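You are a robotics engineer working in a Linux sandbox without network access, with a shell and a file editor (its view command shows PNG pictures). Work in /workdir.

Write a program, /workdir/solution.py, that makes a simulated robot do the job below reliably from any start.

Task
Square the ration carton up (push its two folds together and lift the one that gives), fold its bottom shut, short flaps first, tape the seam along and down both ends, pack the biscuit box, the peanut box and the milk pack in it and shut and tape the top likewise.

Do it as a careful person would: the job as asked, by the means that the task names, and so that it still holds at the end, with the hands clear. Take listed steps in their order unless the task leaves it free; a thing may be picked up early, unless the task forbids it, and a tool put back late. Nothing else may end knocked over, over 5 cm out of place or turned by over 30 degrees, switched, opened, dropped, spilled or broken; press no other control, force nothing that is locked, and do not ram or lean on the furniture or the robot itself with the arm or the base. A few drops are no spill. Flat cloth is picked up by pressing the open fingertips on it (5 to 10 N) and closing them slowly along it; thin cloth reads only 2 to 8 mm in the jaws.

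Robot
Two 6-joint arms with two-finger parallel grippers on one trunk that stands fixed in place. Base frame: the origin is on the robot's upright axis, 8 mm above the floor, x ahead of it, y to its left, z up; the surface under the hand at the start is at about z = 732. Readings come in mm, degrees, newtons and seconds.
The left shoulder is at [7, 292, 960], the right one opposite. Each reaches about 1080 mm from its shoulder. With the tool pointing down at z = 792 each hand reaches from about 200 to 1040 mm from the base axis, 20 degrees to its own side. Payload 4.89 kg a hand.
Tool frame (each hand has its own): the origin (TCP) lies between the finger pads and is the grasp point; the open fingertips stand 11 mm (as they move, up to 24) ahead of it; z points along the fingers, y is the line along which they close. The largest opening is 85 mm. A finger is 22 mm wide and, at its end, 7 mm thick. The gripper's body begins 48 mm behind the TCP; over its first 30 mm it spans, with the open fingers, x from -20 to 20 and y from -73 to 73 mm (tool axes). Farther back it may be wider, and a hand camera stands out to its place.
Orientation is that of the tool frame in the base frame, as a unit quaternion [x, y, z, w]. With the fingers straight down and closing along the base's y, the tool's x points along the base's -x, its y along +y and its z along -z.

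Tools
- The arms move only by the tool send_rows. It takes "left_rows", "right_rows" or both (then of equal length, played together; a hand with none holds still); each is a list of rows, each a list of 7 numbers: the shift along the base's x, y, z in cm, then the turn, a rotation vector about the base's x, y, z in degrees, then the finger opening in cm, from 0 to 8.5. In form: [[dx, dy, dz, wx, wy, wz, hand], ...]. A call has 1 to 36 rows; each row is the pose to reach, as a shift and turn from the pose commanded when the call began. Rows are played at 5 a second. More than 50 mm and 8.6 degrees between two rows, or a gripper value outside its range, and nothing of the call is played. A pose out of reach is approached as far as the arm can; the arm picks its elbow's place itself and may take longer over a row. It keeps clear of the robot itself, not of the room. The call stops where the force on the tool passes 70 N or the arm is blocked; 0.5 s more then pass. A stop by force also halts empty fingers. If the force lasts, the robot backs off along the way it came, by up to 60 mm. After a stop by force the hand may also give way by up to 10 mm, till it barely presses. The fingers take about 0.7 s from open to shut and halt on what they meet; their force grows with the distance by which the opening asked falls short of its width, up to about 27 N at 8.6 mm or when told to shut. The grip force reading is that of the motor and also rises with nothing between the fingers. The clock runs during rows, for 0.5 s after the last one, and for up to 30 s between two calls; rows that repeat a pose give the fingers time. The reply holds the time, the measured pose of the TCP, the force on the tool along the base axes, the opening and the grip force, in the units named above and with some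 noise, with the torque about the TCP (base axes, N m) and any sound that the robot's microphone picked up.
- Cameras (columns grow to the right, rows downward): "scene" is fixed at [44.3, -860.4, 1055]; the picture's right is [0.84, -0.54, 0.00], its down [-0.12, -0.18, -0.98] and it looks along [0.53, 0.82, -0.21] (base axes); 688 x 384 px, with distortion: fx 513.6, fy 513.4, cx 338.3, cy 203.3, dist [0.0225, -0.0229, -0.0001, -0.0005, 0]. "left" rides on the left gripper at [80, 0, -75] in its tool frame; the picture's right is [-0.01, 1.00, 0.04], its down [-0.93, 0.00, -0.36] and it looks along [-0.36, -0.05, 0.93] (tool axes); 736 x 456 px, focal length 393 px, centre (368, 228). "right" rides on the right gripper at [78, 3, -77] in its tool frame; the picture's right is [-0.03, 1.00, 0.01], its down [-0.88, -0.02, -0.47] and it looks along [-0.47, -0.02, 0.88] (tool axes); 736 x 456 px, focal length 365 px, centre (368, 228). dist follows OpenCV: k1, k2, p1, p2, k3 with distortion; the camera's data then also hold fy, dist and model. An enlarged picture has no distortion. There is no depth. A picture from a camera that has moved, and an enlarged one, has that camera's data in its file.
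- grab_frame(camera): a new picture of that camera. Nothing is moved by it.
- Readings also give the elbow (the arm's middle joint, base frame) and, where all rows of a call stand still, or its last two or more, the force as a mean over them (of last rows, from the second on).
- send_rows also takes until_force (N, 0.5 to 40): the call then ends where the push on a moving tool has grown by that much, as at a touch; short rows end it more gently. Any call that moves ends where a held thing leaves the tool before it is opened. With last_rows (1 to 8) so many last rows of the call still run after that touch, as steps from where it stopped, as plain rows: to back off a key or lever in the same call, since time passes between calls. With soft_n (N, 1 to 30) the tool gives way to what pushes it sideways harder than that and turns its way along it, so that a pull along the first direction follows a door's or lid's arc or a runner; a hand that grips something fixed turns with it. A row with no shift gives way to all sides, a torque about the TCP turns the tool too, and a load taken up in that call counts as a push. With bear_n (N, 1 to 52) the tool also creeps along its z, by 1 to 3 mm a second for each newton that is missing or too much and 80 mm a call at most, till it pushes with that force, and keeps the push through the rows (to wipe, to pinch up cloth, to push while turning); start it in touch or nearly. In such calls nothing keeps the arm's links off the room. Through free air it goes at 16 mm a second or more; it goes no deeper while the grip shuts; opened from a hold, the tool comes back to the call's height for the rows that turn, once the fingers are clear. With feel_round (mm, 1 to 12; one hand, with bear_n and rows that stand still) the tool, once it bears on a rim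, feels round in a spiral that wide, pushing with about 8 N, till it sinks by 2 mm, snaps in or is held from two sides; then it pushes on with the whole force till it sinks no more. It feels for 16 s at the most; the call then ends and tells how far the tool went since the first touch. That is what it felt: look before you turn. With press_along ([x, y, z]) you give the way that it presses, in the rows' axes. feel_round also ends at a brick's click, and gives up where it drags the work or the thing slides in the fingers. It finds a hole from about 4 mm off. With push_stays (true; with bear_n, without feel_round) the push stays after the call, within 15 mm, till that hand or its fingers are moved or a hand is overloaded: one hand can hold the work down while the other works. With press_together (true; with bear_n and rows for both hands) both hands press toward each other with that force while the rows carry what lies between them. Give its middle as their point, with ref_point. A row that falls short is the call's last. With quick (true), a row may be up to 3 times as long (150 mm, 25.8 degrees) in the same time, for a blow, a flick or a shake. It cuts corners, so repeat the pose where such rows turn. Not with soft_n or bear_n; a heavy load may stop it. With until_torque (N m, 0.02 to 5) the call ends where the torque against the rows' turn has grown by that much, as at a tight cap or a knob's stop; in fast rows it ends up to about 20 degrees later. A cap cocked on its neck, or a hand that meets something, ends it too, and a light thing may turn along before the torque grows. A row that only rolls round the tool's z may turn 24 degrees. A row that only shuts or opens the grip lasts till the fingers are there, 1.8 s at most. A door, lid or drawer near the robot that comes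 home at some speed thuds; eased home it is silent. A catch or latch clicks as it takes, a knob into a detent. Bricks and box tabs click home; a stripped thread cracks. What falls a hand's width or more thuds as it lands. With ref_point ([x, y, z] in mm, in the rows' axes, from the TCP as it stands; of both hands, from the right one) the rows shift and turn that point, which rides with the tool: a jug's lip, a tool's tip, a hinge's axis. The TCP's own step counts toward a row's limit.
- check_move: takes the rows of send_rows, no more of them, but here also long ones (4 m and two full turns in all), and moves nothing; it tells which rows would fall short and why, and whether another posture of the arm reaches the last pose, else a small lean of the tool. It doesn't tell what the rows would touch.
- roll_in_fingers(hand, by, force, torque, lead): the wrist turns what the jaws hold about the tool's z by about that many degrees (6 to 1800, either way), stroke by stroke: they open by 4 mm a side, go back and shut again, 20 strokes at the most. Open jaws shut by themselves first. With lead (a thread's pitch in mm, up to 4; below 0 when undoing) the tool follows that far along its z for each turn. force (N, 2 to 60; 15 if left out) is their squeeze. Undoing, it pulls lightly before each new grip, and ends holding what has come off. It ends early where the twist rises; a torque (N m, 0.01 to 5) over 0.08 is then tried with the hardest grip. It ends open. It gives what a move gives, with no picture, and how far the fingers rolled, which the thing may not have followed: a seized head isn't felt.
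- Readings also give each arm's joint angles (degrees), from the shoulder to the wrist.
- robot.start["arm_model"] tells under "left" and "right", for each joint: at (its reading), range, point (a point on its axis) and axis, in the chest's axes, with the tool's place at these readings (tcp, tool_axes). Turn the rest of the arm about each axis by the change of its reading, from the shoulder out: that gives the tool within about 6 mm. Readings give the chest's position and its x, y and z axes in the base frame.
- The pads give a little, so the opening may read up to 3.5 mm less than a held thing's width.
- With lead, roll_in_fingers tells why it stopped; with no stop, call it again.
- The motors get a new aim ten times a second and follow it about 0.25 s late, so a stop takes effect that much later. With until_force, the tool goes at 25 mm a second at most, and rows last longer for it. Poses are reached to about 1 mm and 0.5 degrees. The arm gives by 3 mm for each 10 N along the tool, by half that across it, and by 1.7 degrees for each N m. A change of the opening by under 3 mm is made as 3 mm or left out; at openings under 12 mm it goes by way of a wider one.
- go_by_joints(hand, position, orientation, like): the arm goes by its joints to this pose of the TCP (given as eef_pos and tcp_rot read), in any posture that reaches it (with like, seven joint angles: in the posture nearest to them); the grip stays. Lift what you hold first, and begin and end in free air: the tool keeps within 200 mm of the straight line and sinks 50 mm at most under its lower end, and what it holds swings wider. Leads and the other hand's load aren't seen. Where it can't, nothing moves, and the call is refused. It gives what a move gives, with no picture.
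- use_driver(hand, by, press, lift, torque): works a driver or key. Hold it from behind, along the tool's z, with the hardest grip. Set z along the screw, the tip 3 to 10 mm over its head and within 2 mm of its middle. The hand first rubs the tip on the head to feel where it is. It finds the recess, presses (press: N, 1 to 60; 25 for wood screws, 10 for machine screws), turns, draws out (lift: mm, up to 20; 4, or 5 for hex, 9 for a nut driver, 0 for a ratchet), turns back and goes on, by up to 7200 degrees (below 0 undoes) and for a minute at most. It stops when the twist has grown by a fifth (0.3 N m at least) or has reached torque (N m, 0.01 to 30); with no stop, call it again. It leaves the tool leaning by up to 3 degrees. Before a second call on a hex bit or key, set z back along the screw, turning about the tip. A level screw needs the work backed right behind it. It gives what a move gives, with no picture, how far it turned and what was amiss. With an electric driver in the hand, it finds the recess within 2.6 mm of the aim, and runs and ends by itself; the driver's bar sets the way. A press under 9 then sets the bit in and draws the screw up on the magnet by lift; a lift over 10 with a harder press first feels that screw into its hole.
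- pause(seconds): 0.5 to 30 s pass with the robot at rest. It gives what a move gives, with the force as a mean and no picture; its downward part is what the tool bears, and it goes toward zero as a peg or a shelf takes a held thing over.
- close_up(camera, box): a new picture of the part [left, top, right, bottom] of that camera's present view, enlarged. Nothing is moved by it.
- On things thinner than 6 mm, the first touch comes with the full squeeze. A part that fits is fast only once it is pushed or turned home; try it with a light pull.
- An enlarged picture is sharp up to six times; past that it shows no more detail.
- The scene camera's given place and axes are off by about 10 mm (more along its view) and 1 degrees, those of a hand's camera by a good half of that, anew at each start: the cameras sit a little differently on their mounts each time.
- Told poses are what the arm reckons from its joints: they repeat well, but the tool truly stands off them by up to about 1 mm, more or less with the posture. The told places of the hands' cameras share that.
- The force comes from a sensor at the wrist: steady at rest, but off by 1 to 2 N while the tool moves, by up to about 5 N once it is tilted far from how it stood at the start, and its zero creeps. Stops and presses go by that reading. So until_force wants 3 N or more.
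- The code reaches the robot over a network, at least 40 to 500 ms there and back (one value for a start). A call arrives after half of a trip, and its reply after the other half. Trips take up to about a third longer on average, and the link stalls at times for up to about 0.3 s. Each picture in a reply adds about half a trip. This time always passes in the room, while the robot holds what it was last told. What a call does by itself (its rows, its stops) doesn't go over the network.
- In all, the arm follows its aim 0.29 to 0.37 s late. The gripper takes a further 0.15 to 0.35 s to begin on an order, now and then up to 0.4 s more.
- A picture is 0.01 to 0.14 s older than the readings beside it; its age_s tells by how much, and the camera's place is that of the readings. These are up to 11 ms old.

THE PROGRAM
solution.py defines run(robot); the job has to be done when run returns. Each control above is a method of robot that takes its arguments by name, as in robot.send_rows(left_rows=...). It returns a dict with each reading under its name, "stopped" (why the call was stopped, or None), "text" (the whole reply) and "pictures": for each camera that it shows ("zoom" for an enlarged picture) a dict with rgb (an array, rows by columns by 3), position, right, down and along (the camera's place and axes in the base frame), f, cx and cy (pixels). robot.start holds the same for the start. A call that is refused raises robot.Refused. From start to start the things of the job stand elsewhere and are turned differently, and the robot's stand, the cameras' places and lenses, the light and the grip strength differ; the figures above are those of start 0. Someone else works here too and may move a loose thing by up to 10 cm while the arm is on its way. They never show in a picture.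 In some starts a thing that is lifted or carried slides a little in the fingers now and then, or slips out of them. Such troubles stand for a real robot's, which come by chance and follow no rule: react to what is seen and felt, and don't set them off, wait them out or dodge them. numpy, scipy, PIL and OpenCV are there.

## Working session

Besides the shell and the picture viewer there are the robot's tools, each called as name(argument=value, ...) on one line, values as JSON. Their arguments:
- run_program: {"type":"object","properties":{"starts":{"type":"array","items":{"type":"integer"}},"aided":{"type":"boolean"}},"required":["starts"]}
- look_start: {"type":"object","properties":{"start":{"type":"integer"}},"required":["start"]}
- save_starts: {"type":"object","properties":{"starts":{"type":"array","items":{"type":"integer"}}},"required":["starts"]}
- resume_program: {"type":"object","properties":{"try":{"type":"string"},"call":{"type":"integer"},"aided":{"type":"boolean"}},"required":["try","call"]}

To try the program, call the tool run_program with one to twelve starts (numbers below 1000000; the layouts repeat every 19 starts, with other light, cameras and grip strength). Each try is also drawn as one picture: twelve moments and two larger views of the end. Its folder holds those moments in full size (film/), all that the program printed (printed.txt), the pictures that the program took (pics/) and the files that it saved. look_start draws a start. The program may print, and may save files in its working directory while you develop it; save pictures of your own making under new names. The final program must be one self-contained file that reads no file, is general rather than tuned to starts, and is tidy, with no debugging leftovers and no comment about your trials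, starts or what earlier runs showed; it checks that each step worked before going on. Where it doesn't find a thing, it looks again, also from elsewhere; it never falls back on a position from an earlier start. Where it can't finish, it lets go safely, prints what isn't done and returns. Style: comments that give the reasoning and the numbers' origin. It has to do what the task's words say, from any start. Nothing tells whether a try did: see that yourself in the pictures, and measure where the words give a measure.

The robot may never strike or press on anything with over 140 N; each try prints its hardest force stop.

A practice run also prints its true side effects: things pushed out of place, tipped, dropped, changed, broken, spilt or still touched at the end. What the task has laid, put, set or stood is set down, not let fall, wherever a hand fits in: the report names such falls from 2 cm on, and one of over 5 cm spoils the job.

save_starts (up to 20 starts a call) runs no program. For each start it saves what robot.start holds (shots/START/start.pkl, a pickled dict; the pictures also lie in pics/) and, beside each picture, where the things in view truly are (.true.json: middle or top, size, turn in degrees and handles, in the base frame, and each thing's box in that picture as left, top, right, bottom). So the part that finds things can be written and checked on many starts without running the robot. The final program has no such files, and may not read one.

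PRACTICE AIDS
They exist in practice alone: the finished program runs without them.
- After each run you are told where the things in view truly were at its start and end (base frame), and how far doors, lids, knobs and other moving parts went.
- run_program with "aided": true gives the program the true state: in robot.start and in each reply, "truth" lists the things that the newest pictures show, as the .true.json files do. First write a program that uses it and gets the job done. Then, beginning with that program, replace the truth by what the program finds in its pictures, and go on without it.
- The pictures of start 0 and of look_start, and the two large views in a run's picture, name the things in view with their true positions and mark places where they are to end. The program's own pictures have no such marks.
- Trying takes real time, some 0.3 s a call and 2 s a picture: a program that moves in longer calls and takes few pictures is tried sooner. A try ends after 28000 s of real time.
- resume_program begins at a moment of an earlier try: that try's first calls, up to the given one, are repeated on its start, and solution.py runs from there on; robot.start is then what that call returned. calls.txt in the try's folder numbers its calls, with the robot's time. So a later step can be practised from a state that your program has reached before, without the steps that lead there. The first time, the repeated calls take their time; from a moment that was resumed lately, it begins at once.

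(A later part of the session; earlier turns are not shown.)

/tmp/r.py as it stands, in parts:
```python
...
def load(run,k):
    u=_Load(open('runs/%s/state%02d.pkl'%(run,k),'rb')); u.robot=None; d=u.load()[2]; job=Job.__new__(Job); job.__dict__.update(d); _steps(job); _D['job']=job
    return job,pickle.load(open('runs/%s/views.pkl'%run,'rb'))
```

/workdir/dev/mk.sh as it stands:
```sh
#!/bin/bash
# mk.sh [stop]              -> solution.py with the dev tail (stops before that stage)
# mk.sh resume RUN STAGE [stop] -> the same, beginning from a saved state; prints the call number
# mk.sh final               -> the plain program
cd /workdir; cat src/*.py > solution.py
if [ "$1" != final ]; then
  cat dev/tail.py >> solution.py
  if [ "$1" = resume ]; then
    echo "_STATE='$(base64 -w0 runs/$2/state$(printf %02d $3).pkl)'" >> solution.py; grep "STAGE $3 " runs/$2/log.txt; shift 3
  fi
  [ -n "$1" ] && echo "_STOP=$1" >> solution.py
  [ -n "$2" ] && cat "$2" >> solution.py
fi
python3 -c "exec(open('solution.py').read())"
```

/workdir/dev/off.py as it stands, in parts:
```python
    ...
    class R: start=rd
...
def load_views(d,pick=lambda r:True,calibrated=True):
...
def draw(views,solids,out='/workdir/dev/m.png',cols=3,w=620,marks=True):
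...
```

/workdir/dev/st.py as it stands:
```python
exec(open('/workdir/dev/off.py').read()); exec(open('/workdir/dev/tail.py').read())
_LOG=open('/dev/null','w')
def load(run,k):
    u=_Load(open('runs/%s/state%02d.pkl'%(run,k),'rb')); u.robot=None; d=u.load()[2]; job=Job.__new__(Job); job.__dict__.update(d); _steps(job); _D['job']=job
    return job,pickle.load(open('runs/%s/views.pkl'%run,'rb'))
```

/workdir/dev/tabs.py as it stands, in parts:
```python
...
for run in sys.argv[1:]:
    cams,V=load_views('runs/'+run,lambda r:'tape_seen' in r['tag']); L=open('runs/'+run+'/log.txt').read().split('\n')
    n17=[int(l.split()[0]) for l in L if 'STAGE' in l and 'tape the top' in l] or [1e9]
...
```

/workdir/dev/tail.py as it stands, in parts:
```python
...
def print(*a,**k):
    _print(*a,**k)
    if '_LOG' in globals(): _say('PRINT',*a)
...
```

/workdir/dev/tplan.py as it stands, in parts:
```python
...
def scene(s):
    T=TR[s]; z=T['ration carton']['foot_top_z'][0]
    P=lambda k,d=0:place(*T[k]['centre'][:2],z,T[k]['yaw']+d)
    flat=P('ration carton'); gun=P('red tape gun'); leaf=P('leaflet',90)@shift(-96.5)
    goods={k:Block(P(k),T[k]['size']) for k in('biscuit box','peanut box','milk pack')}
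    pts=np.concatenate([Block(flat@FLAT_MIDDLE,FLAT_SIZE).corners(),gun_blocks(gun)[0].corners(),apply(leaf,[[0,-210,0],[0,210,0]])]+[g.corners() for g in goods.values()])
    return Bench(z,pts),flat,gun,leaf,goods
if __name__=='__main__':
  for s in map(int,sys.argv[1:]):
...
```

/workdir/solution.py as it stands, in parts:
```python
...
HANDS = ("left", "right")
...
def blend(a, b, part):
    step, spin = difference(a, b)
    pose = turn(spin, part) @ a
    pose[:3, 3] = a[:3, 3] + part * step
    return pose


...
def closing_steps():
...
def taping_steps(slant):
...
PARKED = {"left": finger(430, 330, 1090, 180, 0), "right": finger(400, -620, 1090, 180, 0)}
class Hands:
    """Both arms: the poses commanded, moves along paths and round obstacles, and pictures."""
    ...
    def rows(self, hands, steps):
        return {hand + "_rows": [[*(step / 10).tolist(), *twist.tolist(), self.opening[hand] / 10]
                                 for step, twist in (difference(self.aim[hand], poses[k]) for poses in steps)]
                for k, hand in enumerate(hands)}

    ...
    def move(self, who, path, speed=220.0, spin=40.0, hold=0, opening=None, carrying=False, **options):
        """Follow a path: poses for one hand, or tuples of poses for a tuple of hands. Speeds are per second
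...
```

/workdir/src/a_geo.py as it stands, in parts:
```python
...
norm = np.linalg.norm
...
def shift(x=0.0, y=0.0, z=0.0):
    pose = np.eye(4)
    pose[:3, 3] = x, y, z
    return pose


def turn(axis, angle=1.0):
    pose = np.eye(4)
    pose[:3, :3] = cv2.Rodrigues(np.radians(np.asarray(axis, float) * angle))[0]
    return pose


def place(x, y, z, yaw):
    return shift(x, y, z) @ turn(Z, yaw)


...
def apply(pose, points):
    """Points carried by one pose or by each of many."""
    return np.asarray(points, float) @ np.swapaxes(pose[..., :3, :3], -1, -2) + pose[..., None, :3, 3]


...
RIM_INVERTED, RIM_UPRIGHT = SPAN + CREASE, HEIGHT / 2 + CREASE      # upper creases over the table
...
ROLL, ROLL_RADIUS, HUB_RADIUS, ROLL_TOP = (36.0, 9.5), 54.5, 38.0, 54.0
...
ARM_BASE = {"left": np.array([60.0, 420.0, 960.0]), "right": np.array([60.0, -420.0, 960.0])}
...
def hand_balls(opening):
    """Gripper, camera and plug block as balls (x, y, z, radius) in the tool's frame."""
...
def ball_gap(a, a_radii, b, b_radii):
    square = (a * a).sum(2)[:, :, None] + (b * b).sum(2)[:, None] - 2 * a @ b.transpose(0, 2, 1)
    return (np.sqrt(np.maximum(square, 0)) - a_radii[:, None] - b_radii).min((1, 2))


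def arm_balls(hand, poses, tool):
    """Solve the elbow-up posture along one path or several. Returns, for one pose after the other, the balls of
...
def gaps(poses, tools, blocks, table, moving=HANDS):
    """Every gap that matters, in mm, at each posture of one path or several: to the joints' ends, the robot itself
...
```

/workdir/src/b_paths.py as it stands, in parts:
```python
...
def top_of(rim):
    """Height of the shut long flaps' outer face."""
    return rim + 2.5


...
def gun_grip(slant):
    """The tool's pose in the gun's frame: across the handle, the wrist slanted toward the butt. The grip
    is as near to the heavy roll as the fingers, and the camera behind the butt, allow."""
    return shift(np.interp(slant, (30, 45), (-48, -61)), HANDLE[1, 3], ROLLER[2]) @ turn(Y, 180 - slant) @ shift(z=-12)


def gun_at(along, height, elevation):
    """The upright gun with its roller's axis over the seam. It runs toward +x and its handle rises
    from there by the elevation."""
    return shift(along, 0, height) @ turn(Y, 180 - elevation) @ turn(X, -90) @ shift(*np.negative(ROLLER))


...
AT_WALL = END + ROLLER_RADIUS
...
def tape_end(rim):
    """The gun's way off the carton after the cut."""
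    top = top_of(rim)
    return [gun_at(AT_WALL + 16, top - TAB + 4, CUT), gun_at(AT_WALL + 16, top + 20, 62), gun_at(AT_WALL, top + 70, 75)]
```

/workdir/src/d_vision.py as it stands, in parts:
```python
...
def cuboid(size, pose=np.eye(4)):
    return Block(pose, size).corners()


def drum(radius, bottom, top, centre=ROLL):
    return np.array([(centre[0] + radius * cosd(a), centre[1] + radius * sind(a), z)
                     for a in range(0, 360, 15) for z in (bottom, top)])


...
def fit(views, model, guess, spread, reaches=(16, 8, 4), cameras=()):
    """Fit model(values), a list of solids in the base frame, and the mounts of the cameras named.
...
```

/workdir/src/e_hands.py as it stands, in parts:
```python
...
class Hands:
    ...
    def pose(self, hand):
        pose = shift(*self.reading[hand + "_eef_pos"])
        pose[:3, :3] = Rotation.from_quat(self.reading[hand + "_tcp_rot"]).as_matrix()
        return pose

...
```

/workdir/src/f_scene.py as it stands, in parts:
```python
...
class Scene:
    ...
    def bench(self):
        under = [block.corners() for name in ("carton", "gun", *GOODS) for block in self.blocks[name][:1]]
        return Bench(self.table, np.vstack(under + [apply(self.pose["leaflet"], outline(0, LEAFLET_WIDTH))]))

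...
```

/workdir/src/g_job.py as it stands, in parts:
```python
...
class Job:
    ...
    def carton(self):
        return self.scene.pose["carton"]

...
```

View /workdir/dev/m.png

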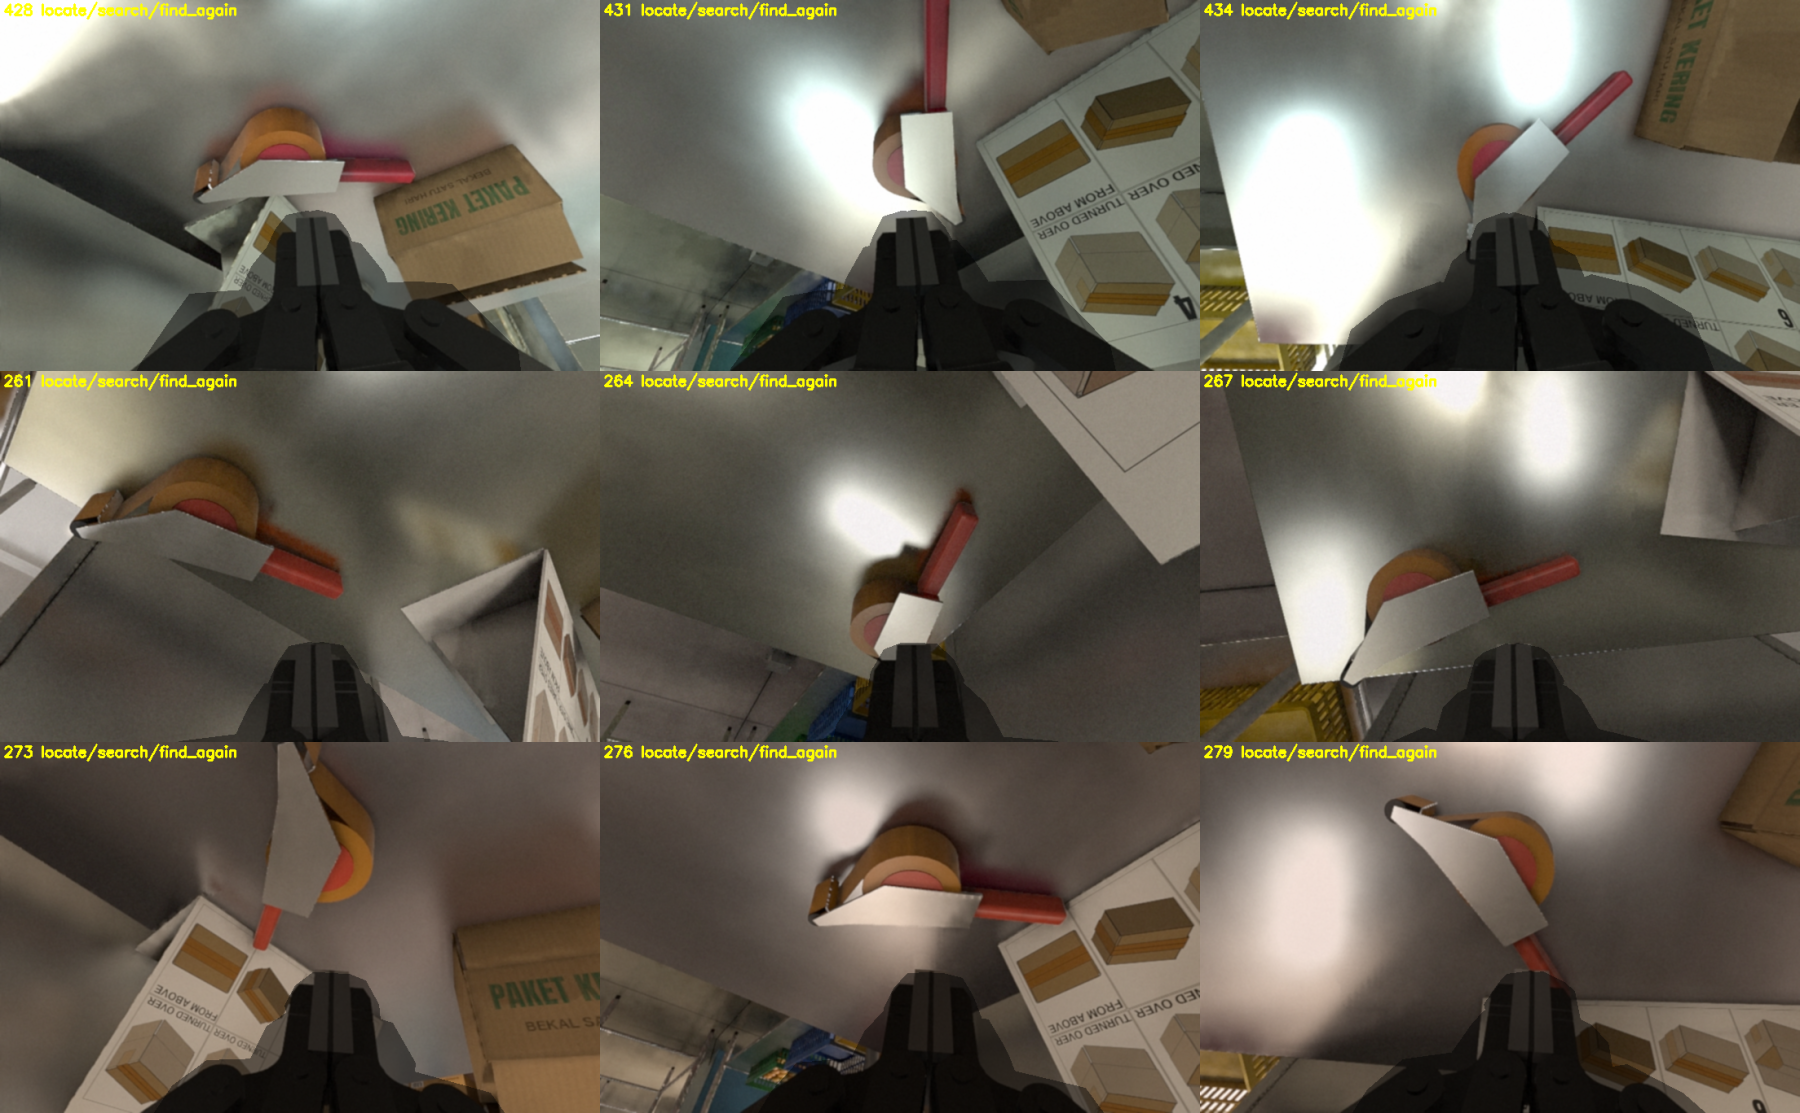

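```bash
cd /workdir && cat > dev/t15.py <<'E'
exec(open('/workdir/dev/off.py').read())
PL=np.array([(-42,-42),(-42,12),(50,25),(148,-45),(143,-58),(40,-50)],float)
allV=[];S={}
for run,ns in (('038_start2',range(428,441)),('038_start14',range(261,274)),('038_start16',range(273,286))):
    V=load_views('runs/'+run,lambda r:r['n'] in ns)[1]; D=pickle.load(open('runs/%s/views.pkl'%run,'rb'))
    t=[t for n,T in D['truth'] if n in ns for t in T if 'gun' in t['name']]; print([(x['centre'],x['yaw'],x['tilt']) for x in t]); t=t[len(t)//2]
    P=place(*t['centre'][:2],D['pose']['carton'][2,3],t['yaw'])
    def model(v):
        F=P@place(*v[:4])@shift(36,0,28)@turn(X,180)@turn([v[4],v[5],0])@shift(-36,0,-28); pl=PL+v[6:].reshape(-1,2)
        return [(c,apply(F,q)) for c,q in (("warm",drum(ROLL_RADIUS,4,ROLL_TOP)),("red",cuboid((105,21,30),shift(-98,-18,13))),(None,np.c_[pl,0*pl[:,0]]))]
    v,s=fit(V,model,np.r_[0,0,3,0,0,0,np.zeros(12)],np.r_[20,20,3,10,4,4,np.full(12,3)],(24,16,8,6,4))
    print(np.round(v[:6],1),np.round(PL+v[6:].reshape(-1,2)).tolist(),s)
    for x in V[:3]: S[id(x)]=[model(v)]; allV.append(x)
draw(allV[::2][:4],lambda v:S[id(v)],cols=2,w=700)
E
python3 dev/t15.py
```

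```text
[([792.0, -387.0, 770.0], -48.0, 176), ([793.0, -385.0, 770.0], -48.0, 176), ([794.0, -384.0, 770.0], -48.0, 176), ([794.0, -383.0, 770.0], -48.0, 176), ([795.0, -382.0, 770.0], -49.0, 176)]
[ 0.9 -1.   1.5  0.7  1.8  3. ] [[-39.0, -33.0], [-41.0, 19.0], [58.0, 25.0], [148.0, -43.0], [142.0, -53.0], [41.0, -49.0]] 0.45962732919254656
[([861.0, -581.0, 768.0], -78.0, 176), ([861.0, -581.0, 768.0], -78.0, 176), ([861.0, -581.0, 768.0], -78.0, 176), ([861.0, -581.0, 768.0], -78.0, 176), ([861.0, -581.0, 768.0], -78.0, 176)]
[ 0.2  0.5 -0.2  1.5 -0.8  3.4] [[-39.0, -32.0], [-40.0, 22.0], [63.0, 25.0], [147.0, -43.0], [142.0, -53.0], [40.0, -49.0]] 0.5112994350282486
[([693.0, -358.0, 767.0], -140.0, 176), ([694.0, -360.0, 767.0], -140.0, 174), ([695.0, -360.0, 767.0], -140.0, 175), ([694.0, -359.0, 767.0], -139.0, 176), ([696.0, -361.0, 767.0], -138.0, 174)]
[ 0.7 -0.8 -1.8  0.6 -2.8  2.5] [[-41.0, -34.0], [-41.0, 22.0], [62.0, 23.0], [146.0, -46.0], [142.0, -56.0], [41.0, -45.0]] 0.4755784061696658
```

View /workdir/dev/m.png

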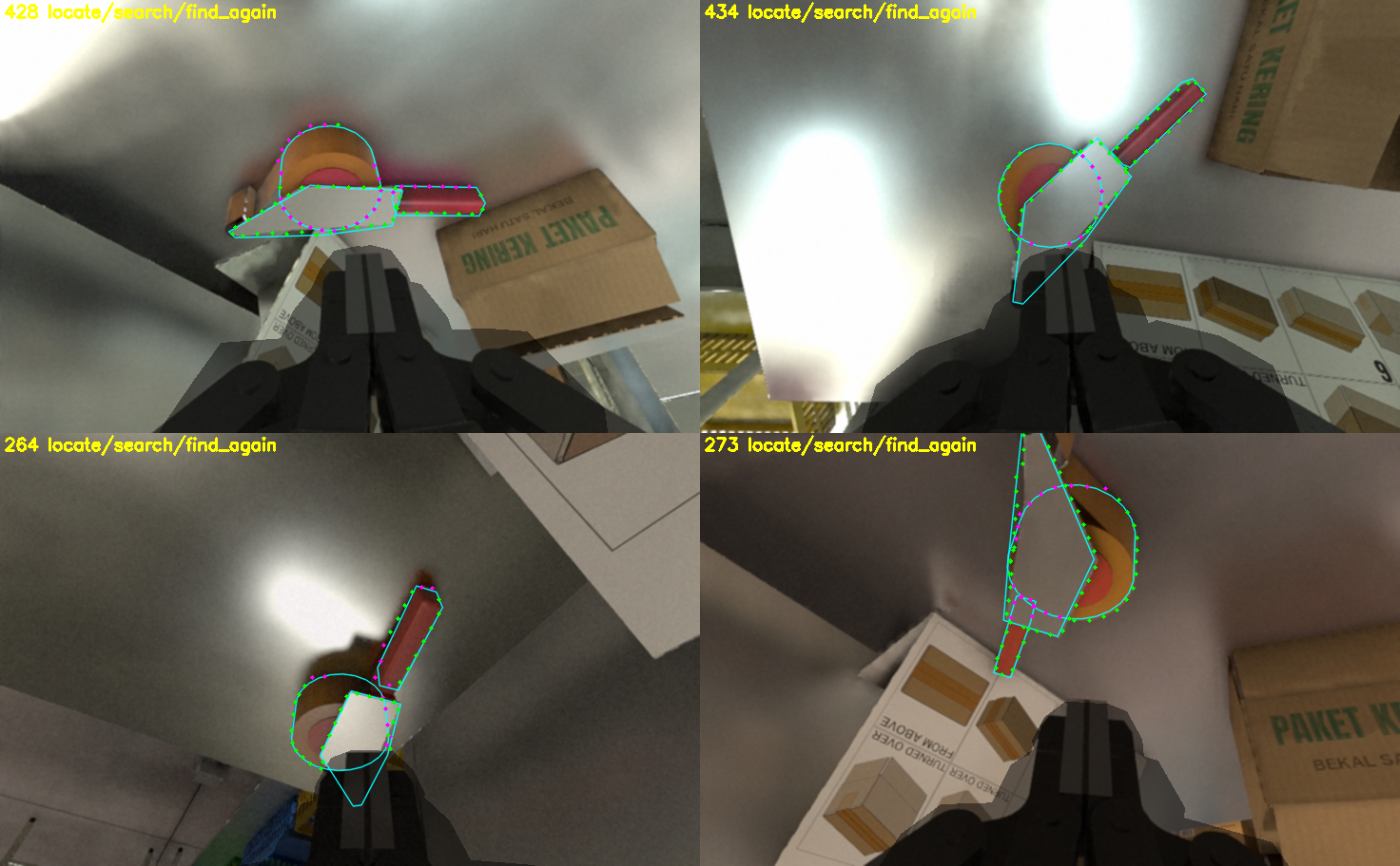

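```bash
cd /workdir && awk '$1>=211 && $1<=243' runs/038_start12/log.txt | grep -v " = W" | cut -c1-120; echo; grep "plan [BC]\|way tape\|held gun" runs/038_start8/log.txt; awk '$1>=403 && $1<=405 || $1>=507 && $1<=515' runs/038_start8/log.txt | sed 's/right hand out of reach, approached as far as the arm can//' | cut -c1-220; grep "fit locate_carton" runs/038_start8/log.txt | awk '$1>360 && $1<470' | cut -c1-150;  awk '$1>=272 && $1<=300' runs/038_start7/log.txt | grep -v " = W\| T/\|spot" | cut -c1-170
```

```text
212 t420 T/put_back L(0.0 0.3 0.8) R(0.1 -1.4 -6.4) w 85.1 22.1  
213 t426 put_back/lay_strip/tape L(0.2 0.1 0.1) R(0.5 0.1 -3.9) w 85.1 22.1  
214 t428 touch/put_back/lay_strip L(0.2 0.0 0.2) R(1.1 0.4 -3.6) w 85.1 22.1  ["right hand out of reach, approached as f
214 # PRINT Letting go, because an arm did not reach its pose.
215 t432 let_go/persist L(0.0 0.4 -0.2) R(0.5 1.1 -4.3) w 85.1 22.1  
215 # raising 80
217 t435 T/put_back L(-0.4 0.2 -0.1) R(-0.2 -1.6 -6.3) w 85.1 22.1  
218 t441 put_back/let_go/persist L(-0.4 -0.1 0.3) R(0.5 0.8 -4.1) w 85.1 22.1  
219 t442 touch/put_back/let_go L(-0.4 0.3 -0.2) R(0.7 0.4 -3.8) w 85.1 22.1  ["right hand out of reach, approached as fa
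221 t446 T/locate_carton L(-0.2 0.9 0.6) R(1.1 0.6 -4.0) w 0.0 22.1  
223 # fit locate_carton/persist (534.8 -170.7 734.0 -159.8) [86.8 89.8 89.9 86.4 79.9] 0.62 from (535.6 -169.5 734.0 -16
225 t450 T/looks_bare L(-0.2 -0.4 0.6) R(0.5 0.8 -4.1) w 0.0 22.1  
228 t454 T/looks_bare L(0.4 0.9 0.8) R(0.8 0.3 -4.2) w 0.0 22.1  
229 # tape bare False
229 # STAGE 7 tip the carton onto its end
229 # way over (1, 12, 33) 13
231 t463 T/hover L(-0.8 -0.3 1.0) R(1.2 -1.3 -0.8) w 70.0 70.3  
233 # fit still_there/hover/roll (535.1 -169.1 734.0 -164.6) [87.3 89.8 89.9 90.9 79.5] 0.49 from (534.8 -170.7 734.0 -1
233 # still carton hover/roll/tip_over 0.49
234 t466 roll/tip_over/persist L(-0.3 0.3 1.0) R(1.2 -2.0 -0.6) w 70.0 70.3  
235 t469 roll/tip_over/persist L(-4.7 11.3 2.0) R(5.2 -13.0 -2.0) w 70.8 70.8  
236 t474 roll/tip_over/persist L(-3.3 12.0 2.1) R(5.7 -9.7 0.6) w 74.8 75.3  
237 t477 roll/tip_over/persist L(-0.6 1.7 1.2) R(2.9 0.3 -0.7) w 73.9 74.5  
239 t481 T/locate_carton L(-0.1 0.4 0.6) R(3.1 0.2 -0.6) w 0.0 74.5  
241 # fit locate_carton/roll/tip_over (533.9 -165.7 734.0 -157.9) [91.9] 0.70 from (535.1 -167.3 734.0 -159.6)
241 # STAGE 8 set it upright
241 # way upright (1, 12, 33) 7
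243 t487 T/hover L(-0.9 -0.8 1.3) R(1.5 -1.5 -1.0) w 70.0 70.3  

128 # plan B 1 (504.0 -264.0 740.7 -150.0) 45
177 # way tape start (80, 0, 28, 81) 3
185 # held gun [[-2.9 -1.3 -1.6]] 0.43
201 # way tape end (-40, 35, 44.0) 4
250 # plan C 34 stay
250 # plan C 34 stay
380 # way tape start (80, 0, 28, 81) 4
388 # held gun [[  7.2  -2.3 -12.4]] 0.50
404 # way tape end (-40, 35, 44.0) 6
433 # way tape start (80, 0, 28, 81) 4
441 # held gun [[-2.4 -2.  -2. ]] 0.47
455 # way tape end (-40, 35, 44.0) 5
484 # way tape start (80, 0, 28, 81) 4
492 # held gun [[-2.5 -2.8 -3.1]] 0.46
506 # way tape end (-40, 35, 44.0) 5
403 t991 press/run_tape/lay_strip L(-0.5 -0.4 -0.1) R(-1.3 1.8 6.4) w 85.0 22.0 rip, rip 
404 t994 run_tape/lay_strip/tape L(-0.3 -0.5 0.0) R(-1.3 0.8 -4.8) w 85.0 22.0 rip 
404 # way tape end (-40, 35, 44.0) 6
405 t999 run_tape/lay_strip/tape L(-0.3 -0.3 0.2) R(-2.6 1.3 -7.0) w 85.0 22.0  [": row 17 (row 17: the arm would meet the robot's body; short by 7.0 mm and 2.0 degrees)"]
405 # PRINT Letting go, because an arm did not reach its pose.
507 t1261 run_tape/lay_strip/tape L(-0.6 -0.9 0.8) R(-1.2 -0.9 -5.7) w 85.0 22.0  [": row 18 (row 18: the arm would meet the robot's body; short by 11.0 mm and 0.0 degrees)"]
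509 t1266 T/run_tape L(1.2 0.0 1.1) R(-1.2 0.7 -6.9) w 85.0 22.0  
510 t1269 run_tape/lay_strip/tape L(-1.1 0.3 17.8) R(-1.4 0.7 -7.0) w 85.8 22.0  
511 t1272 lean/run_tape/lay_strip L(-0.5 0.6 18.0) R(-8.2 -1.6 -6.4) w 85.8 22.8 rip 
512 t1276 run_tape/lay_strip/tape L(-1.0 0.3 18.2) R(1.4 -4.7 2.5) w 85.8 23.4 rip, snap 
513 t1278 run_tape/lay_strip/tape L(-0.4 0.8 18.4) R(-10.1 -2.9 -3.4) w 85.8 23.4  
514 t1282 run_tape/lay_strip/tape L(-1.2 0.5 18.5) R(-1.9 1.6 -6.1) w 85.8 22.0  
515 t1284 run_tape/lay_strip/tape L(-0.8 0.1 0.6) R(-2.0 1.1 -5.9) w 85.0 22.0  
515 # tape heard [True, True, True]
515 # raising 80
365 # fit locate_carton/fold_long/persist (502.0 -269.5 740.7 -150.6) [92.6 89.9 89.9 47.7 51.3] 0.82 from (501.6 -269.2 740.7 -150.6)
418 # fit locate_carton/persist (502.0 -269.6 740.7 -150.9) [92.8 89.7 89.6 84.6 74.3] 0.85 from (502.0 -269.5 740.7 -150.6)
469 # fit locate_carton/persist (501.9 -270.0 740.7 -150.9) [92.8 89.6 89.7 85.1 72.4] 0.88 from (502.0 -269.6 740.7 -150.9)
273 # fit still_there/hover/take (607.2 205.1 734.9 89.2) [117.8  45.8  42.2] 0.76 from (606.4 202.7 734.9 89.2)
273 # fit still_there/hover/take (607.2 205.0 734.9 89.2) [118.1  45.9  41.8] 0.76 from 
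273 # still biscuit box hover/take/pack 0.76
274 t531 take/pack/persist L(0.1 -0.9 0.2) R(-0.2 0.1 -0.4) w 61.7 61.2  
275 t533 grip/take/pack L(-0.1 -1.0 0.4) R(0.0 0.8 -0.3) w 61.7 45.1  
276 t536 pack/persist L(-0.1 -0.9 0.1) R(-0.3 1.2 -0.6) w 61.7 38.4 thud ['stopped in row 6 (right hand): the held thing left the tool']
276 # PRINT Letting go, because the load slipped from the fingers.
277 t538 let_go/persist L(0.0 -0.8 0.2) R(-0.4 0.5 -1.0) w 61.7 37.9  
283 # fit locate_carton/persist (617.9 -196.4 734.9 -149.2) [ 92.2   0.9  -0.8 -51.3 -51.6] 0.78 from (618.4 -195.7 734.9 -149.2)
292 # fit locate/find_again/plan (603.0 202.6 734.9 91.5) [117.3  45.8  42.6] 0.85 from 
292 # plan pick 35 right
295 # fit still_there/hover/take (603.8 205.1 734.9 91.4) [117.6  45.8  42.6] 0.81 from (603.0 202.6 734.9 91.5)
295 # fit still_there/hover/take (604.1 197.3 734.9 91.4) [107.7  47.3  38.1] 0.88 from 
295 # still biscuit box hover/take/pack 0.81
296 t574 take/pack/persist L(0.1 -0.6 0.0) R(0.6 0.2 -0.5) w 61.9 61.7  
297 t577 grip/take/pack L(0.3 -0.6 -0.1) R(0.5 0.7 -0.9) w 61.9 45.1  
298 t579 pack/persist L(0.3 -0.6 -0.1) R(-0.6 0.8 -2.8) w 61.9 45.1  
```

```bash
cd /workdir && cat dev/tabs.py; sed -i "s/'tape_seen' in r\['tag'\]/'looks_bare' in r['tag']/" dev/tabs.py; python3 dev/tabs.py 038_start{5,7,8,11,12,15,17}; cat > /tmp/t.py <<'E'
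exec(open('/workdir/dev/st.py').read())
N=['stretch','fold','swing','roll','pitch','body','self']
def show(h,P):
    b,r,sp=arm_balls(h,np.array([P]),hand_balls(22)); base=ARM_BASE[h]
    foot=np.maximum(norm(b[0,:,:2]-base[:2],axis=1)-75,b[0,:,2]-1030)-r; foot[:19]=999; k=foot.argmin(); bench=np.maximum(b[0,:,0]-175,b[0,:,2]-800)-r
    print({n:round(float(s[0])) for n,s in zip(N,sp)},'foot %.0f ball %d'%(foot[k],k),np.round(b[0,k]-base),'bench %.0f ball %d'%(bench.min(),bench.argmin()),'cuff',np.round(b[0,18]-base),'wrist',np.round(b[0,25]-base),
      'fore-tool %.0f'%ball_gap(b[:,10:19],r[10:19],b[:,27:],r[27:])[0],'upper-wrist %.0f'%ball_gap(b[:,:8],r[:8],b[:,18:27],r[18:27])[0])
job,D=load('038_start8',17)
for el in (60,52,48,44): show('right',job.carton@gun_at(AT_WALL+6,top_of(RIM_UPRIGHT)+8,el)@gun_grip(45))
show('right',job.carton@gun_at(AT_WALL+6,top_of(RIM_UPRIGHT)-7,44)@gun_grip(45))
print('ok:');show('right',job.carton@gun_at(AT_WALL+6,top_of(RIM_INVERTED)-7,44)@gun_grip(45)); show('right',job.carton@tape_end(RIM_UPRIGHT)[0]@gun_grip(45))
job,D=load('038_start12',6); print(job.slant)
for a in (0,5): show('right',job.scene.pose['gun']@gun_grip(a))
E
python3 /tmp/t.py
```

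```text
"""tabs.py RUN...: tab lengths from the checking views, and the wall forces."""
exec(open('/workdir/dev/off.py').read())
def contrast(views,carton,points,normal):
    across = TAPE_WIDTH / 2 + np.array([-10, -6, 6, 10])
    grid = apply(carton, np.array(points)[:, None] + np.append(across, -across)[:, None] * Y); c=np.full(len(points),-1.0)
    for view in views:
        rays, pixels = view.pose()[:3, 3] - grid.mean(1), view.project(grid)
        clear = (rays @ carton[:3, :3] @ normal > 0.2 * norm(rays, axis=1)) & (sample(view.free, pixels).min(1) > 0.99)
        steps = np.diff(np.log(sample(view.rgb, pixels) + 4).reshape(-1, 2, 2, 2, 3).mean(3), axis=2)[:, :, 0]
        c[clear] = np.maximum(c, np.sqrt(np.maximum(steps.prod(1).sum(1), 0)))[clear]
    return c
ims=[]
for run in sys.argv[1:]:
    cams,V=load_views('runs/'+run,lambda r:'tape_seen' in r['tag']); L=open('runs/'+run+'/log.txt').read().split('\n')
    n17=[int(l.split()[0]) for l in L if 'STAGE' in l and 'tape the top' in l] or [1e9]
    F=lambda l:np.array(re.search(r'R\((.*?)\)',l)[1].split(),float); M=[l for l in L if ' R(' in l]
    fs=['%.1f>%.1f w%s'%(norm((F(M[i])-F(M[i-1]))[:2]),norm((F(M[i+1])-F(M[i-1]))[:2]),re.search(r' w \S+ (\S+)',M[i+1])[1]) for i,l in enumerate(M[:-1]) if ' lean/' in l]
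    for k in range(0,len(V),2):
        views=V[k:k+2]; carton=views[0].r['known']['carton']; top=top_of(RIM_INVERTED if views[0].r['n']<n17[0] else RIM_UPRIGHT)
        out=[]; row=[]
        for v,e in zip(views,(-1,1)):
            d=np.arange(8,100); c=contrast(views,carton,[(e*END,0,top-z) for z in d],e*X); ref=np.median(c[:20])
            out.append('%s mm (%.2f)'%(d[np.argmax(np.append(c[:-1]<0.45*ref,True)&(d>20))] if ref>0 else '?',ref))
            zz,yy=np.meshgrid(np.arange(0,100),np.arange(-45,45)); P=apply(carton,np.dstack([0*zz+e*END,yy,top-zz]))
            row.append(sample(v.rgb,v.project(P))[:,::e])
        xx,yy=np.meshgrid(np.arange(-108,108),np.arange(-45,45)); row.insert(1,sample(views[0].rgb,views[0].project(apply(carton,np.dstack([xx,yy,0*xx+top])))))
        im=(255*(np.hstack(row)/255)**0.6).astype(np.uint8); im[::4,[50,-50]]=255; im=np.ascontiguousarray(np.pad(im,((2,2),(4,4),(0,0)))); cv2.putText(im,run,(110,14),0,0.4,(0,0,255),1); ims.append(im)
        print(run,out,fs[k:k+2])
ims+=[0*ims[0]]*(-len(ims)%2)
Image.fromarray(np.vstack([np.hstack(ims[i:i+2]) for i in range(0,len(ims),2)])).save('dev/m.png')
038_start5 ['? mm (-1.00)', '61 mm (0.70)'] ['4.8>4.5 w22.0', '6.9>6.9 w22.8']
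038_start5 ['? mm (-1.00)', '99 mm (0.82)'] ['6.3>5.4 w22.4', '6.1>8.1 w22.4']
038_start7 ['22 mm (0.19)', '63 mm (0.48)'] ['4.0>2.9 w22.1', '7.2>8.3 w22.3']
038_start7 ['57 mm (0.28)', '99 mm (0.45)'] ['5.4>5.5 w22.1', '6.0>5.9 w22.3']
038_start8 ['21 mm (0.02)', '57 mm (0.33)'] ['4.7>3.6 w22.0', '5.7>5.7 w23.1']
038_start8 ['99 mm (0.67)', '38 mm (0.38)'] ['5.7>4.8 w22.0', '5.6>4.8 w22.4']
038_start11 ['21 mm (0.03)', '63 mm (0.40)'] ['5.0>3.8 w22.0', '6.7>6.7 w23.2']
038_start11 ['99 mm (0.18)', '95 mm (0.48)'] ['5.7>5.2 w22.0', '6.1>7.4 w22.9']
038_start12 ['28 mm (0.31)', '59 mm (1.15)'] ['6.4>5.9 w22.4', '5.4>4.4 w22.7']
038_start12 ['? mm (0.00)', '83 mm (0.57)'] ['6.9>5.8 w22.4', '4.9>5.4 w22.4']
038_start15 ['? mm (-1.00)', '62 mm (0.90)'] ['5.1>4.5 w22.0', '5.8>7.5 w22.4']
038_start15 ['? mm (-1.00)', '99 mm (0.91)'] ['5.6>4.8 w22.0', '7.0>8.2 w22.4']
038_start17 ['56 mm (0.16)', '49 mm (0.57)'] ['6.6>5.6 w22.1', '6.1>5.9 w22.9']
038_start17 ['57 mm (0.28)', '31 mm (0.19)'] ['6.2>5.3 w22.5', '5.1>5.0 w22.5']
{'stretch': 631, 'fold': 237, 'swing': 138, 'roll': 459, 'pitch': 344, 'body': 105, 'self': 108} foot 125 ball 38 [220.   5. 207.] bench 105 ball 0 cuff [ 135. -169.  324.] wrist [ 277. -148.  250.] fore-tool 120 upper-wrist 230
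{'stretch': 671, 'fold': 211, 'swing': 145, 'roll': 418, 'pitch': 333, 'body': 95, 'self': 71} foot 95 ball 38 [184. -15. 185.] bench 105 ball 0 cuff [  96. -174.  304.] wrist [ 237. -171.  224.] fore-tool 118 upper-wrist 212
{'stretch': 691, 'fold': 198, 'swing': 149, 'roll': 398, 'pitch': 329, 'body': 82, 'self': 53} foot 82 ball 38 [168. -24. 172.] bench 105 ball 0 cuff [  79. -177.  291.] wrist [ 218. -182.  209.] fore-tool 117 upper-wrist 203
{'stretch': 711, 'fold': 184, 'swing': 155, 'roll': 379, 'pitch': 327, 'body': 67, 'self': 37} foot 67 ball 38 [152. -33. 157.] bench 105 ball 0 cuff [  63. -180.  277.] wrist [ 200. -192.  192.] fore-tool 115 upper-wrist 195
{'stretch': 729, 'fold': 172, 'swing': 155, 'roll': 379, 'pitch': 335, 'body': 60, 'self': 31} foot 60 ball 38 [152. -33. 142.] bench 105 ball 0 cuff [  63. -180.  262.] wrist [ 200. -192.  177.] fore-tool 115 upper-wrist 187
ok:
{'stretch': 642, 'fold': 230, 'swing': 155, 'roll': 379, 'pitch': 300, 'body': 101, 'self': 53} foot 101 ball 34 [190. -52. 125.] bench 105 ball 0 cuff [  63. -180.  331.] wrist [ 200. -192.  246.] fore-tool 115 upper-wrist 225
{'stretch': 741, 'fold': 164, 'swing': 149, 'roll': 419, 'pitch': 363, 'body': 86, 'self': 46} foot 86 ball 38 [180. -17. 128.] bench 105 ball 0 cuff [  92. -174.  247.] wrist [ 233. -173.  168.] fore-tool 117 upper-wrist 181
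15
{'stretch': 895, 'fold': 61, 'swing': 216, 'roll': 338, 'pitch': 329, 'body': 87, 'self': 211} foot 87 ball 19 [ 156. -135.   56.] bench 104 ball 38 cuff [ 156. -135.   56.] wrist [ 315. -109.   56.] fore-tool 97 upper-wrist 98
{'stretch': 926, 'fold': 41, 'swing': 203, 'roll': 327, 'pitch': 314, 'body': 67, 'self': 195} foot 67 ball 19 [ 133. -130.   51.] bench 96 ball 38 cuff [ 133. -130.   51.] wrist [ 294. -115.   55.] fore-tool 101 upper-wrist 79
```

View /workdir/dev/m.png

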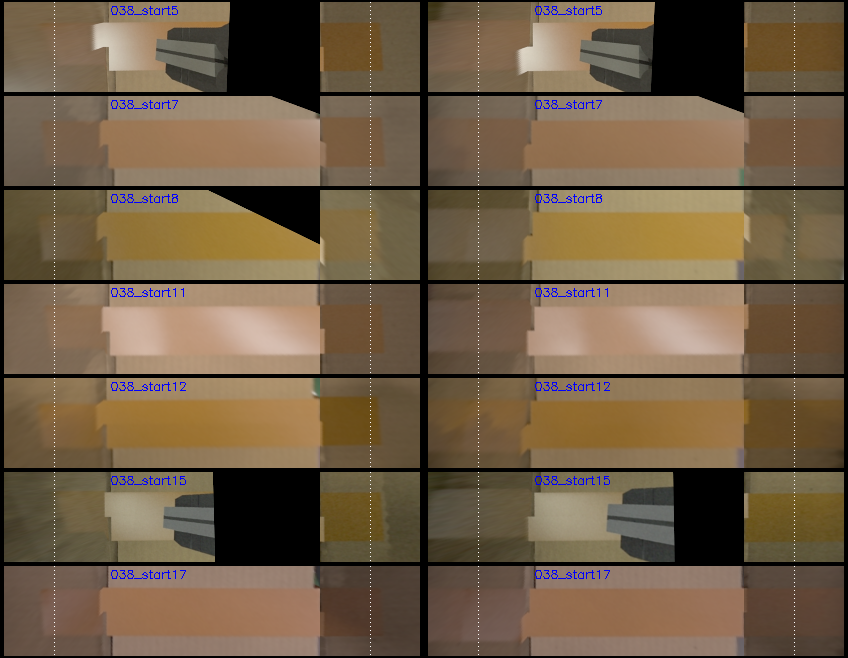

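```bash
cd /workdir
for f in runs/03[678]*/log.txt; do grep -A2 " lean/" $f | grep " R(" | awk '{s=""; for(i=13;i<=NF;i++) s=s substr($i,1,1); printf "%s|", s; if(NR%6==0) printf "  "}'; echo; done | tr ' ' '\n' | grep . | sort | uniq -c | sort -rn
cat > dev/x_body.py <<'E'
import pickle
def run(robot):
    H=Hands(robot); H.move(HANDS,[[PARKED[h] for h in HANDS]],opening=30,hold=2); rng=np.random.default_rng(0); U=rng.uniform; out=[]; z=738
    st={s:taping_steps(s) for s in(45,30,15,0)}; cl=closing_steps()
    for k in range(900):
        F=place(U(330,600),U(-400,0),z,U(150,270)); m=k%6
        if m<2: S=st[rng.choice([45,45,30,15,0])]['tape end']; G=[PARKED['left'],F@S.paths[rng.integers(len(S.paths)),rng.integers(6),1]]
        elif m==2: G=[PARKED['left'],place(U(280,430),U(-620,-350),z,U(-60,80))@gun_grip(rng.choice([45,30,15,0]))]
        else:
            S=[cl['over'],cl[rng.choice(['short','long','spread'])],st[rng.choice([45,30,15,0])][rng.choice(['tape start','tape end'])]][m-3]
            G=list(F@S.paths[rng.integers(len(S.paths)),rng.integers(S.paths.shape[1])])
        steps=[[blend(H.aim[h],g,p) for h,g in zip(HANDS,G)] for p in np.r_[.15,.3,.45,np.linspace(.55,1,33)]]
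        try: t=robot.check_move(**H.rows(HANDS,steps))['text']
        except robot.Refused as e: t='REF '+str(e)
        out.append((m,np.array(steps),t))
    pickle.dump(out,open('checks.pkl','wb'))
E
dev/mk.sh final; cat dev/x_body.py >> solution.py
```

```text
     17 |rr|r|r|r|s|
     15 r|r|r|r|r|s|
      4 r|r||r|r|s|
      2 |rr|r|r|rsrs||
      2 r|srr|r|r|r|s|
      2 r|srr|r|r|r|srs|
      2 r|srr|r|r|rsr|s|
      1 |rr||r|r|s|
      1 |rr|r||rr|s|
      1 |rr|r|r|rs||
      1 |rr|r|r|rsrsrs||
      1 r|srr|r|r|srr|r|
      1 r|srr|r|r|rs||
      1 r|r|r|r|r|srs|
      1 r|r|r|r|rsr|s|
      1 rsr|srr|r|r|r|srs|
```

run_program(starts=[5], aided=true)

```text
start 5: the program ran to its end; ended at 55 s after 901 calls; force stops 0; side effects: none; picture: runs/039_start5/film.png
truly, at the start (base frame, mm): ration carton middle [781.0, -180.0, 746.0], turned -98.0 degrees; biscuit box middle [741.0, 51.0, 766.0], turned 26.0 degrees; ration carton inside top [732.0, -173.0, 818.0], turned -98.0 degrees; peanut box middle [741.0, 138.0, 762.0], turned 30.0 degrees; milk pack middle [588.0, 161.0, 792.0], turned -180.0 degrees; ration carton back bottom flap middle [671.0, -306.0, 755.0], turned to 0.0 degrees (shut 90.0, open 0.0); ration carton right bottom flap middle [670.0, -341.0, 748.0], turned to -0.0 degrees (shut 90.0, open 0.0); ration carton left bottom flap middle [699.0, -133.0, 752.0], turned to 0.0 degrees (shut 90.0, open 0.0); ration carton back wall middle [761.0, -319.0, 755.0], turned to 178.0 degrees (shut 90.0, open 0.0); ration carton front bottom flap middle [690.0, -167.0, 746.0], turned to 0.0 degrees (shut 90.0, open 0.0)
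truly, at the end (base frame, mm): ration carton middle [781.0, -180.0, 746.0], turned -98.0 degrees; biscuit box middle [741.0, 51.0, 766.0], turned 26.0 degrees; ration carton inside top [732.0, -173.0, 818.0], turned -98.0 degrees; peanut box middle [741.0, 138.0, 762.0], turned 30.0 degrees; milk pack middle [588.0, 161.0, 792.0], turned -180.0 degrees
truly, parts that move: ration carton back bottom flap turns from 90 (shut) to 0 (open) degrees: 0 at the start, 0 to 0 on the way, 0 at the end; ration carton right bottom flap turns from 90 (shut) to 0 (open) degrees: -0 at the start, -0 to -0 on the way, -0 at the end; ration carton left bottom flap turns from 90 (shut) to 0 (open) degrees: 0 at the start, 0 to 0 on the way, 0 at the end; ration carton back wall turns from 90 (shut) to 0 (open) degrees: 178 at the start, 178 to 178 on the way, 178 at the end; ration carton front bottom flap turns from 90 (shut) to 0 (open) degrees: 0 at the start, 0 to 0 on the way, 0 at the end
```

```bash
cd /workdir && cat > dev/t16.py <<'E'
exec(open('/workdir/dev/off.py').read())
import collections
C=pickle.load(open('runs/039_start5/checks.pkl','rb')); R=collections.defaultdict(list); OK=[]
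for m,steps,t in C:
    f=sorted((int(n),h,why,float(mm)) for h,n,why,mm in re.findall(r'(left|right) hand would fall short:[^(]*\(row (\d+): (.*?); short by ([\d.]+)',t))
    if not f: OK+=list(steps[5::3]); continue
    n,h,why,mm=f[0]; k=HANDS.index(h); OK+=list(steps[:n-1][::-3])
    if n<5: continue
    d=norm((steps[n-1,k]-steps[n-2,k])[:3,3]); p=np.clip(1-mm/d,0,1)
    R[why].append((h,[blend(a,b,p) for a,b in zip(steps[n-2],steps[n-1])],m))
OK=np.array(OK); T=hand_balls(30)
if __name__=='__main__':
  print({k:len(v) for k,v in R.items()})
  def parts(h,P):
    b,r,sp=arm_balls(h,np.array(P)[:,None],T); base=ARM_BASE[h]
    foot=np.maximum(norm(b[...,:2]-base[:2],axis=2)-75,b[...,2]-1030)-r; foot[:,:18]=999
    return dict(mast=(norm(b[...,:2]-(-35,0),axis=2)-50-r).min(1),bench=(np.maximum(b[...,0]-175,b[...,2]-800)-r).min(1),foot=foot.min(1),fb=foot.argmin(1),self=sp[6],fold=sp[1],foretool=ball_gap(b[:,10:19],r[10:19],b[:,27:],r[27:]),upwrist=ball_gap(b[:,:8],r[:8],b[:,18:27],r[18:27])),b[np.arange(len(b)),foot.argmin(1)]-base
  rows=[]
  for h,P,m in R["the arm would meet the robot's body"]:
    p,q=parts(h,[P[HANDS.index(h)]]); rows.append([m,HANDS.index(h)]+[int(v[0]) for v in p.values()]+[int(norm(q[0,:2])),int(q[0,2])])
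  print('m h',*p,'r z'); rows.sort()
  for r in rows[::max(1,len(rows)//36)]: print(*r)
  def arms(P):
    P=np.array(P); return gaps({h:P[:,k][:,None] for k,h in enumerate(HANDS)},{h:T for h in HANDS},[],738)[-1]
  for m in(0,1,3,4,5):
    P=[P for h,P,mm in R['the arm would meet the other arm'] if mm==m]
    if P: print('arms',m,len(P),np.percentile(arms(P),(0,10,50,90,100)).round())
E
python3 dev/t16.py
```

```text
{"the arm would meet the robot's body": 244, 'the arm would meet the other arm': 51, 'joint 3 at its end (1 is at the shoulder)': 11, 'joint 6 at its end (1 is at the shoulder)': 27, "the arm can't take that pose from this posture": 5, 'joint 3, 6 at its end (1 is at the shoulder)': 1}
m h mast bench foot fb self fold foretool upwrist r z
0 1 -43 105 80 36 21 184 119 160 189 190
0 1 -18 105 106 37 81 168 127 184 217 216
0 1 -7 105 69 34 28 195 115 197 164 124
0 1 5 105 60 34 29 224 110 221 155 150
0 1 29 105 80 34 33 211 108 212 175 125
0 1 70 105 72 38 31 197 105 203 142 162
0 1 104 105 85 34 30 220 110 218 180 115
0 1 127 105 73 28 25 224 101 221 157 74
0 1 173 105 -6 19 159 -2 135 39 112 99
0 1 306 94 37 28 31 198 87 203 121 -28
1 1 -34 105 78 37 21 159 124 152 186 188
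1 1 -7 105 119 36 91 181 127 192 234 197
1 1 32 105 53 32 22 230 103 225 146 133
1 1 61 105 55 34 -2 210 90 188 150 138
1 1 95 105 64 38 33 195 106 201 143 154
1 1 114 105 78 38 34 203 111 207 144 168
1 1 186 105 40 28 19 227 87 223 124 74
1 1 267 105 77 28 24 225 100 222 161 51
2 1 -31 105 35 19 51 3 108 44 43 149
2 1 -6 92 30 19 41 0 102 42 51 144
2 1 19 103 34 19 36 5 122 46 52 148
2 1 38 105 23 19 90 1 120 42 68 137
2 1 46 100 20 19 50 1 97 42 74 134
2 1 55 81 25 19 52 2 116 43 65 139
2 1 69 105 9 19 92 0 102 41 89 123
2 1 80 78 17 19 57 0 116 42 78 131
2 1 98 85 -1 19 98 -1 97 39 100 112
2 1 111 96 -2 19 81 -2 92 39 100 111
2 1 134 105 -1 19 126 -1 113 39 99 112
2 1 161 81 1 19 113 0 97 40 120 91
2 1 192 87 10 19 125 -5 92 35 129 68
2 1 238 69 3 19 80 -2 123 38 122 84
2 1 310 21 18 19 122 0 118 41 137 63
3 1 -29 105 36 19 113 3 128 44 41 150
3 1 155 105 -6 19 168 0 110 40 106 107
4 1 116 89 22 19 76 1 117 42 71 136
5 1 9 105 85 34 31 189 112 197 180 102
5 1 92 105 85 38 27 128 126 142 180 133
5 1 132 105 82 38 30 213 104 213 147 172
5 1 161 105 13 19 139 -1 142 39 80 127
5 1 240 105 91 38 31 218 104 217 186 136
arms 3 10 [-44. -44. -38. -13.  -9.]
arms 4 12 [-36. -36. -31. -10.   9.]
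arms 5 29 [-47. -42.  -8.  15.  21.]
```

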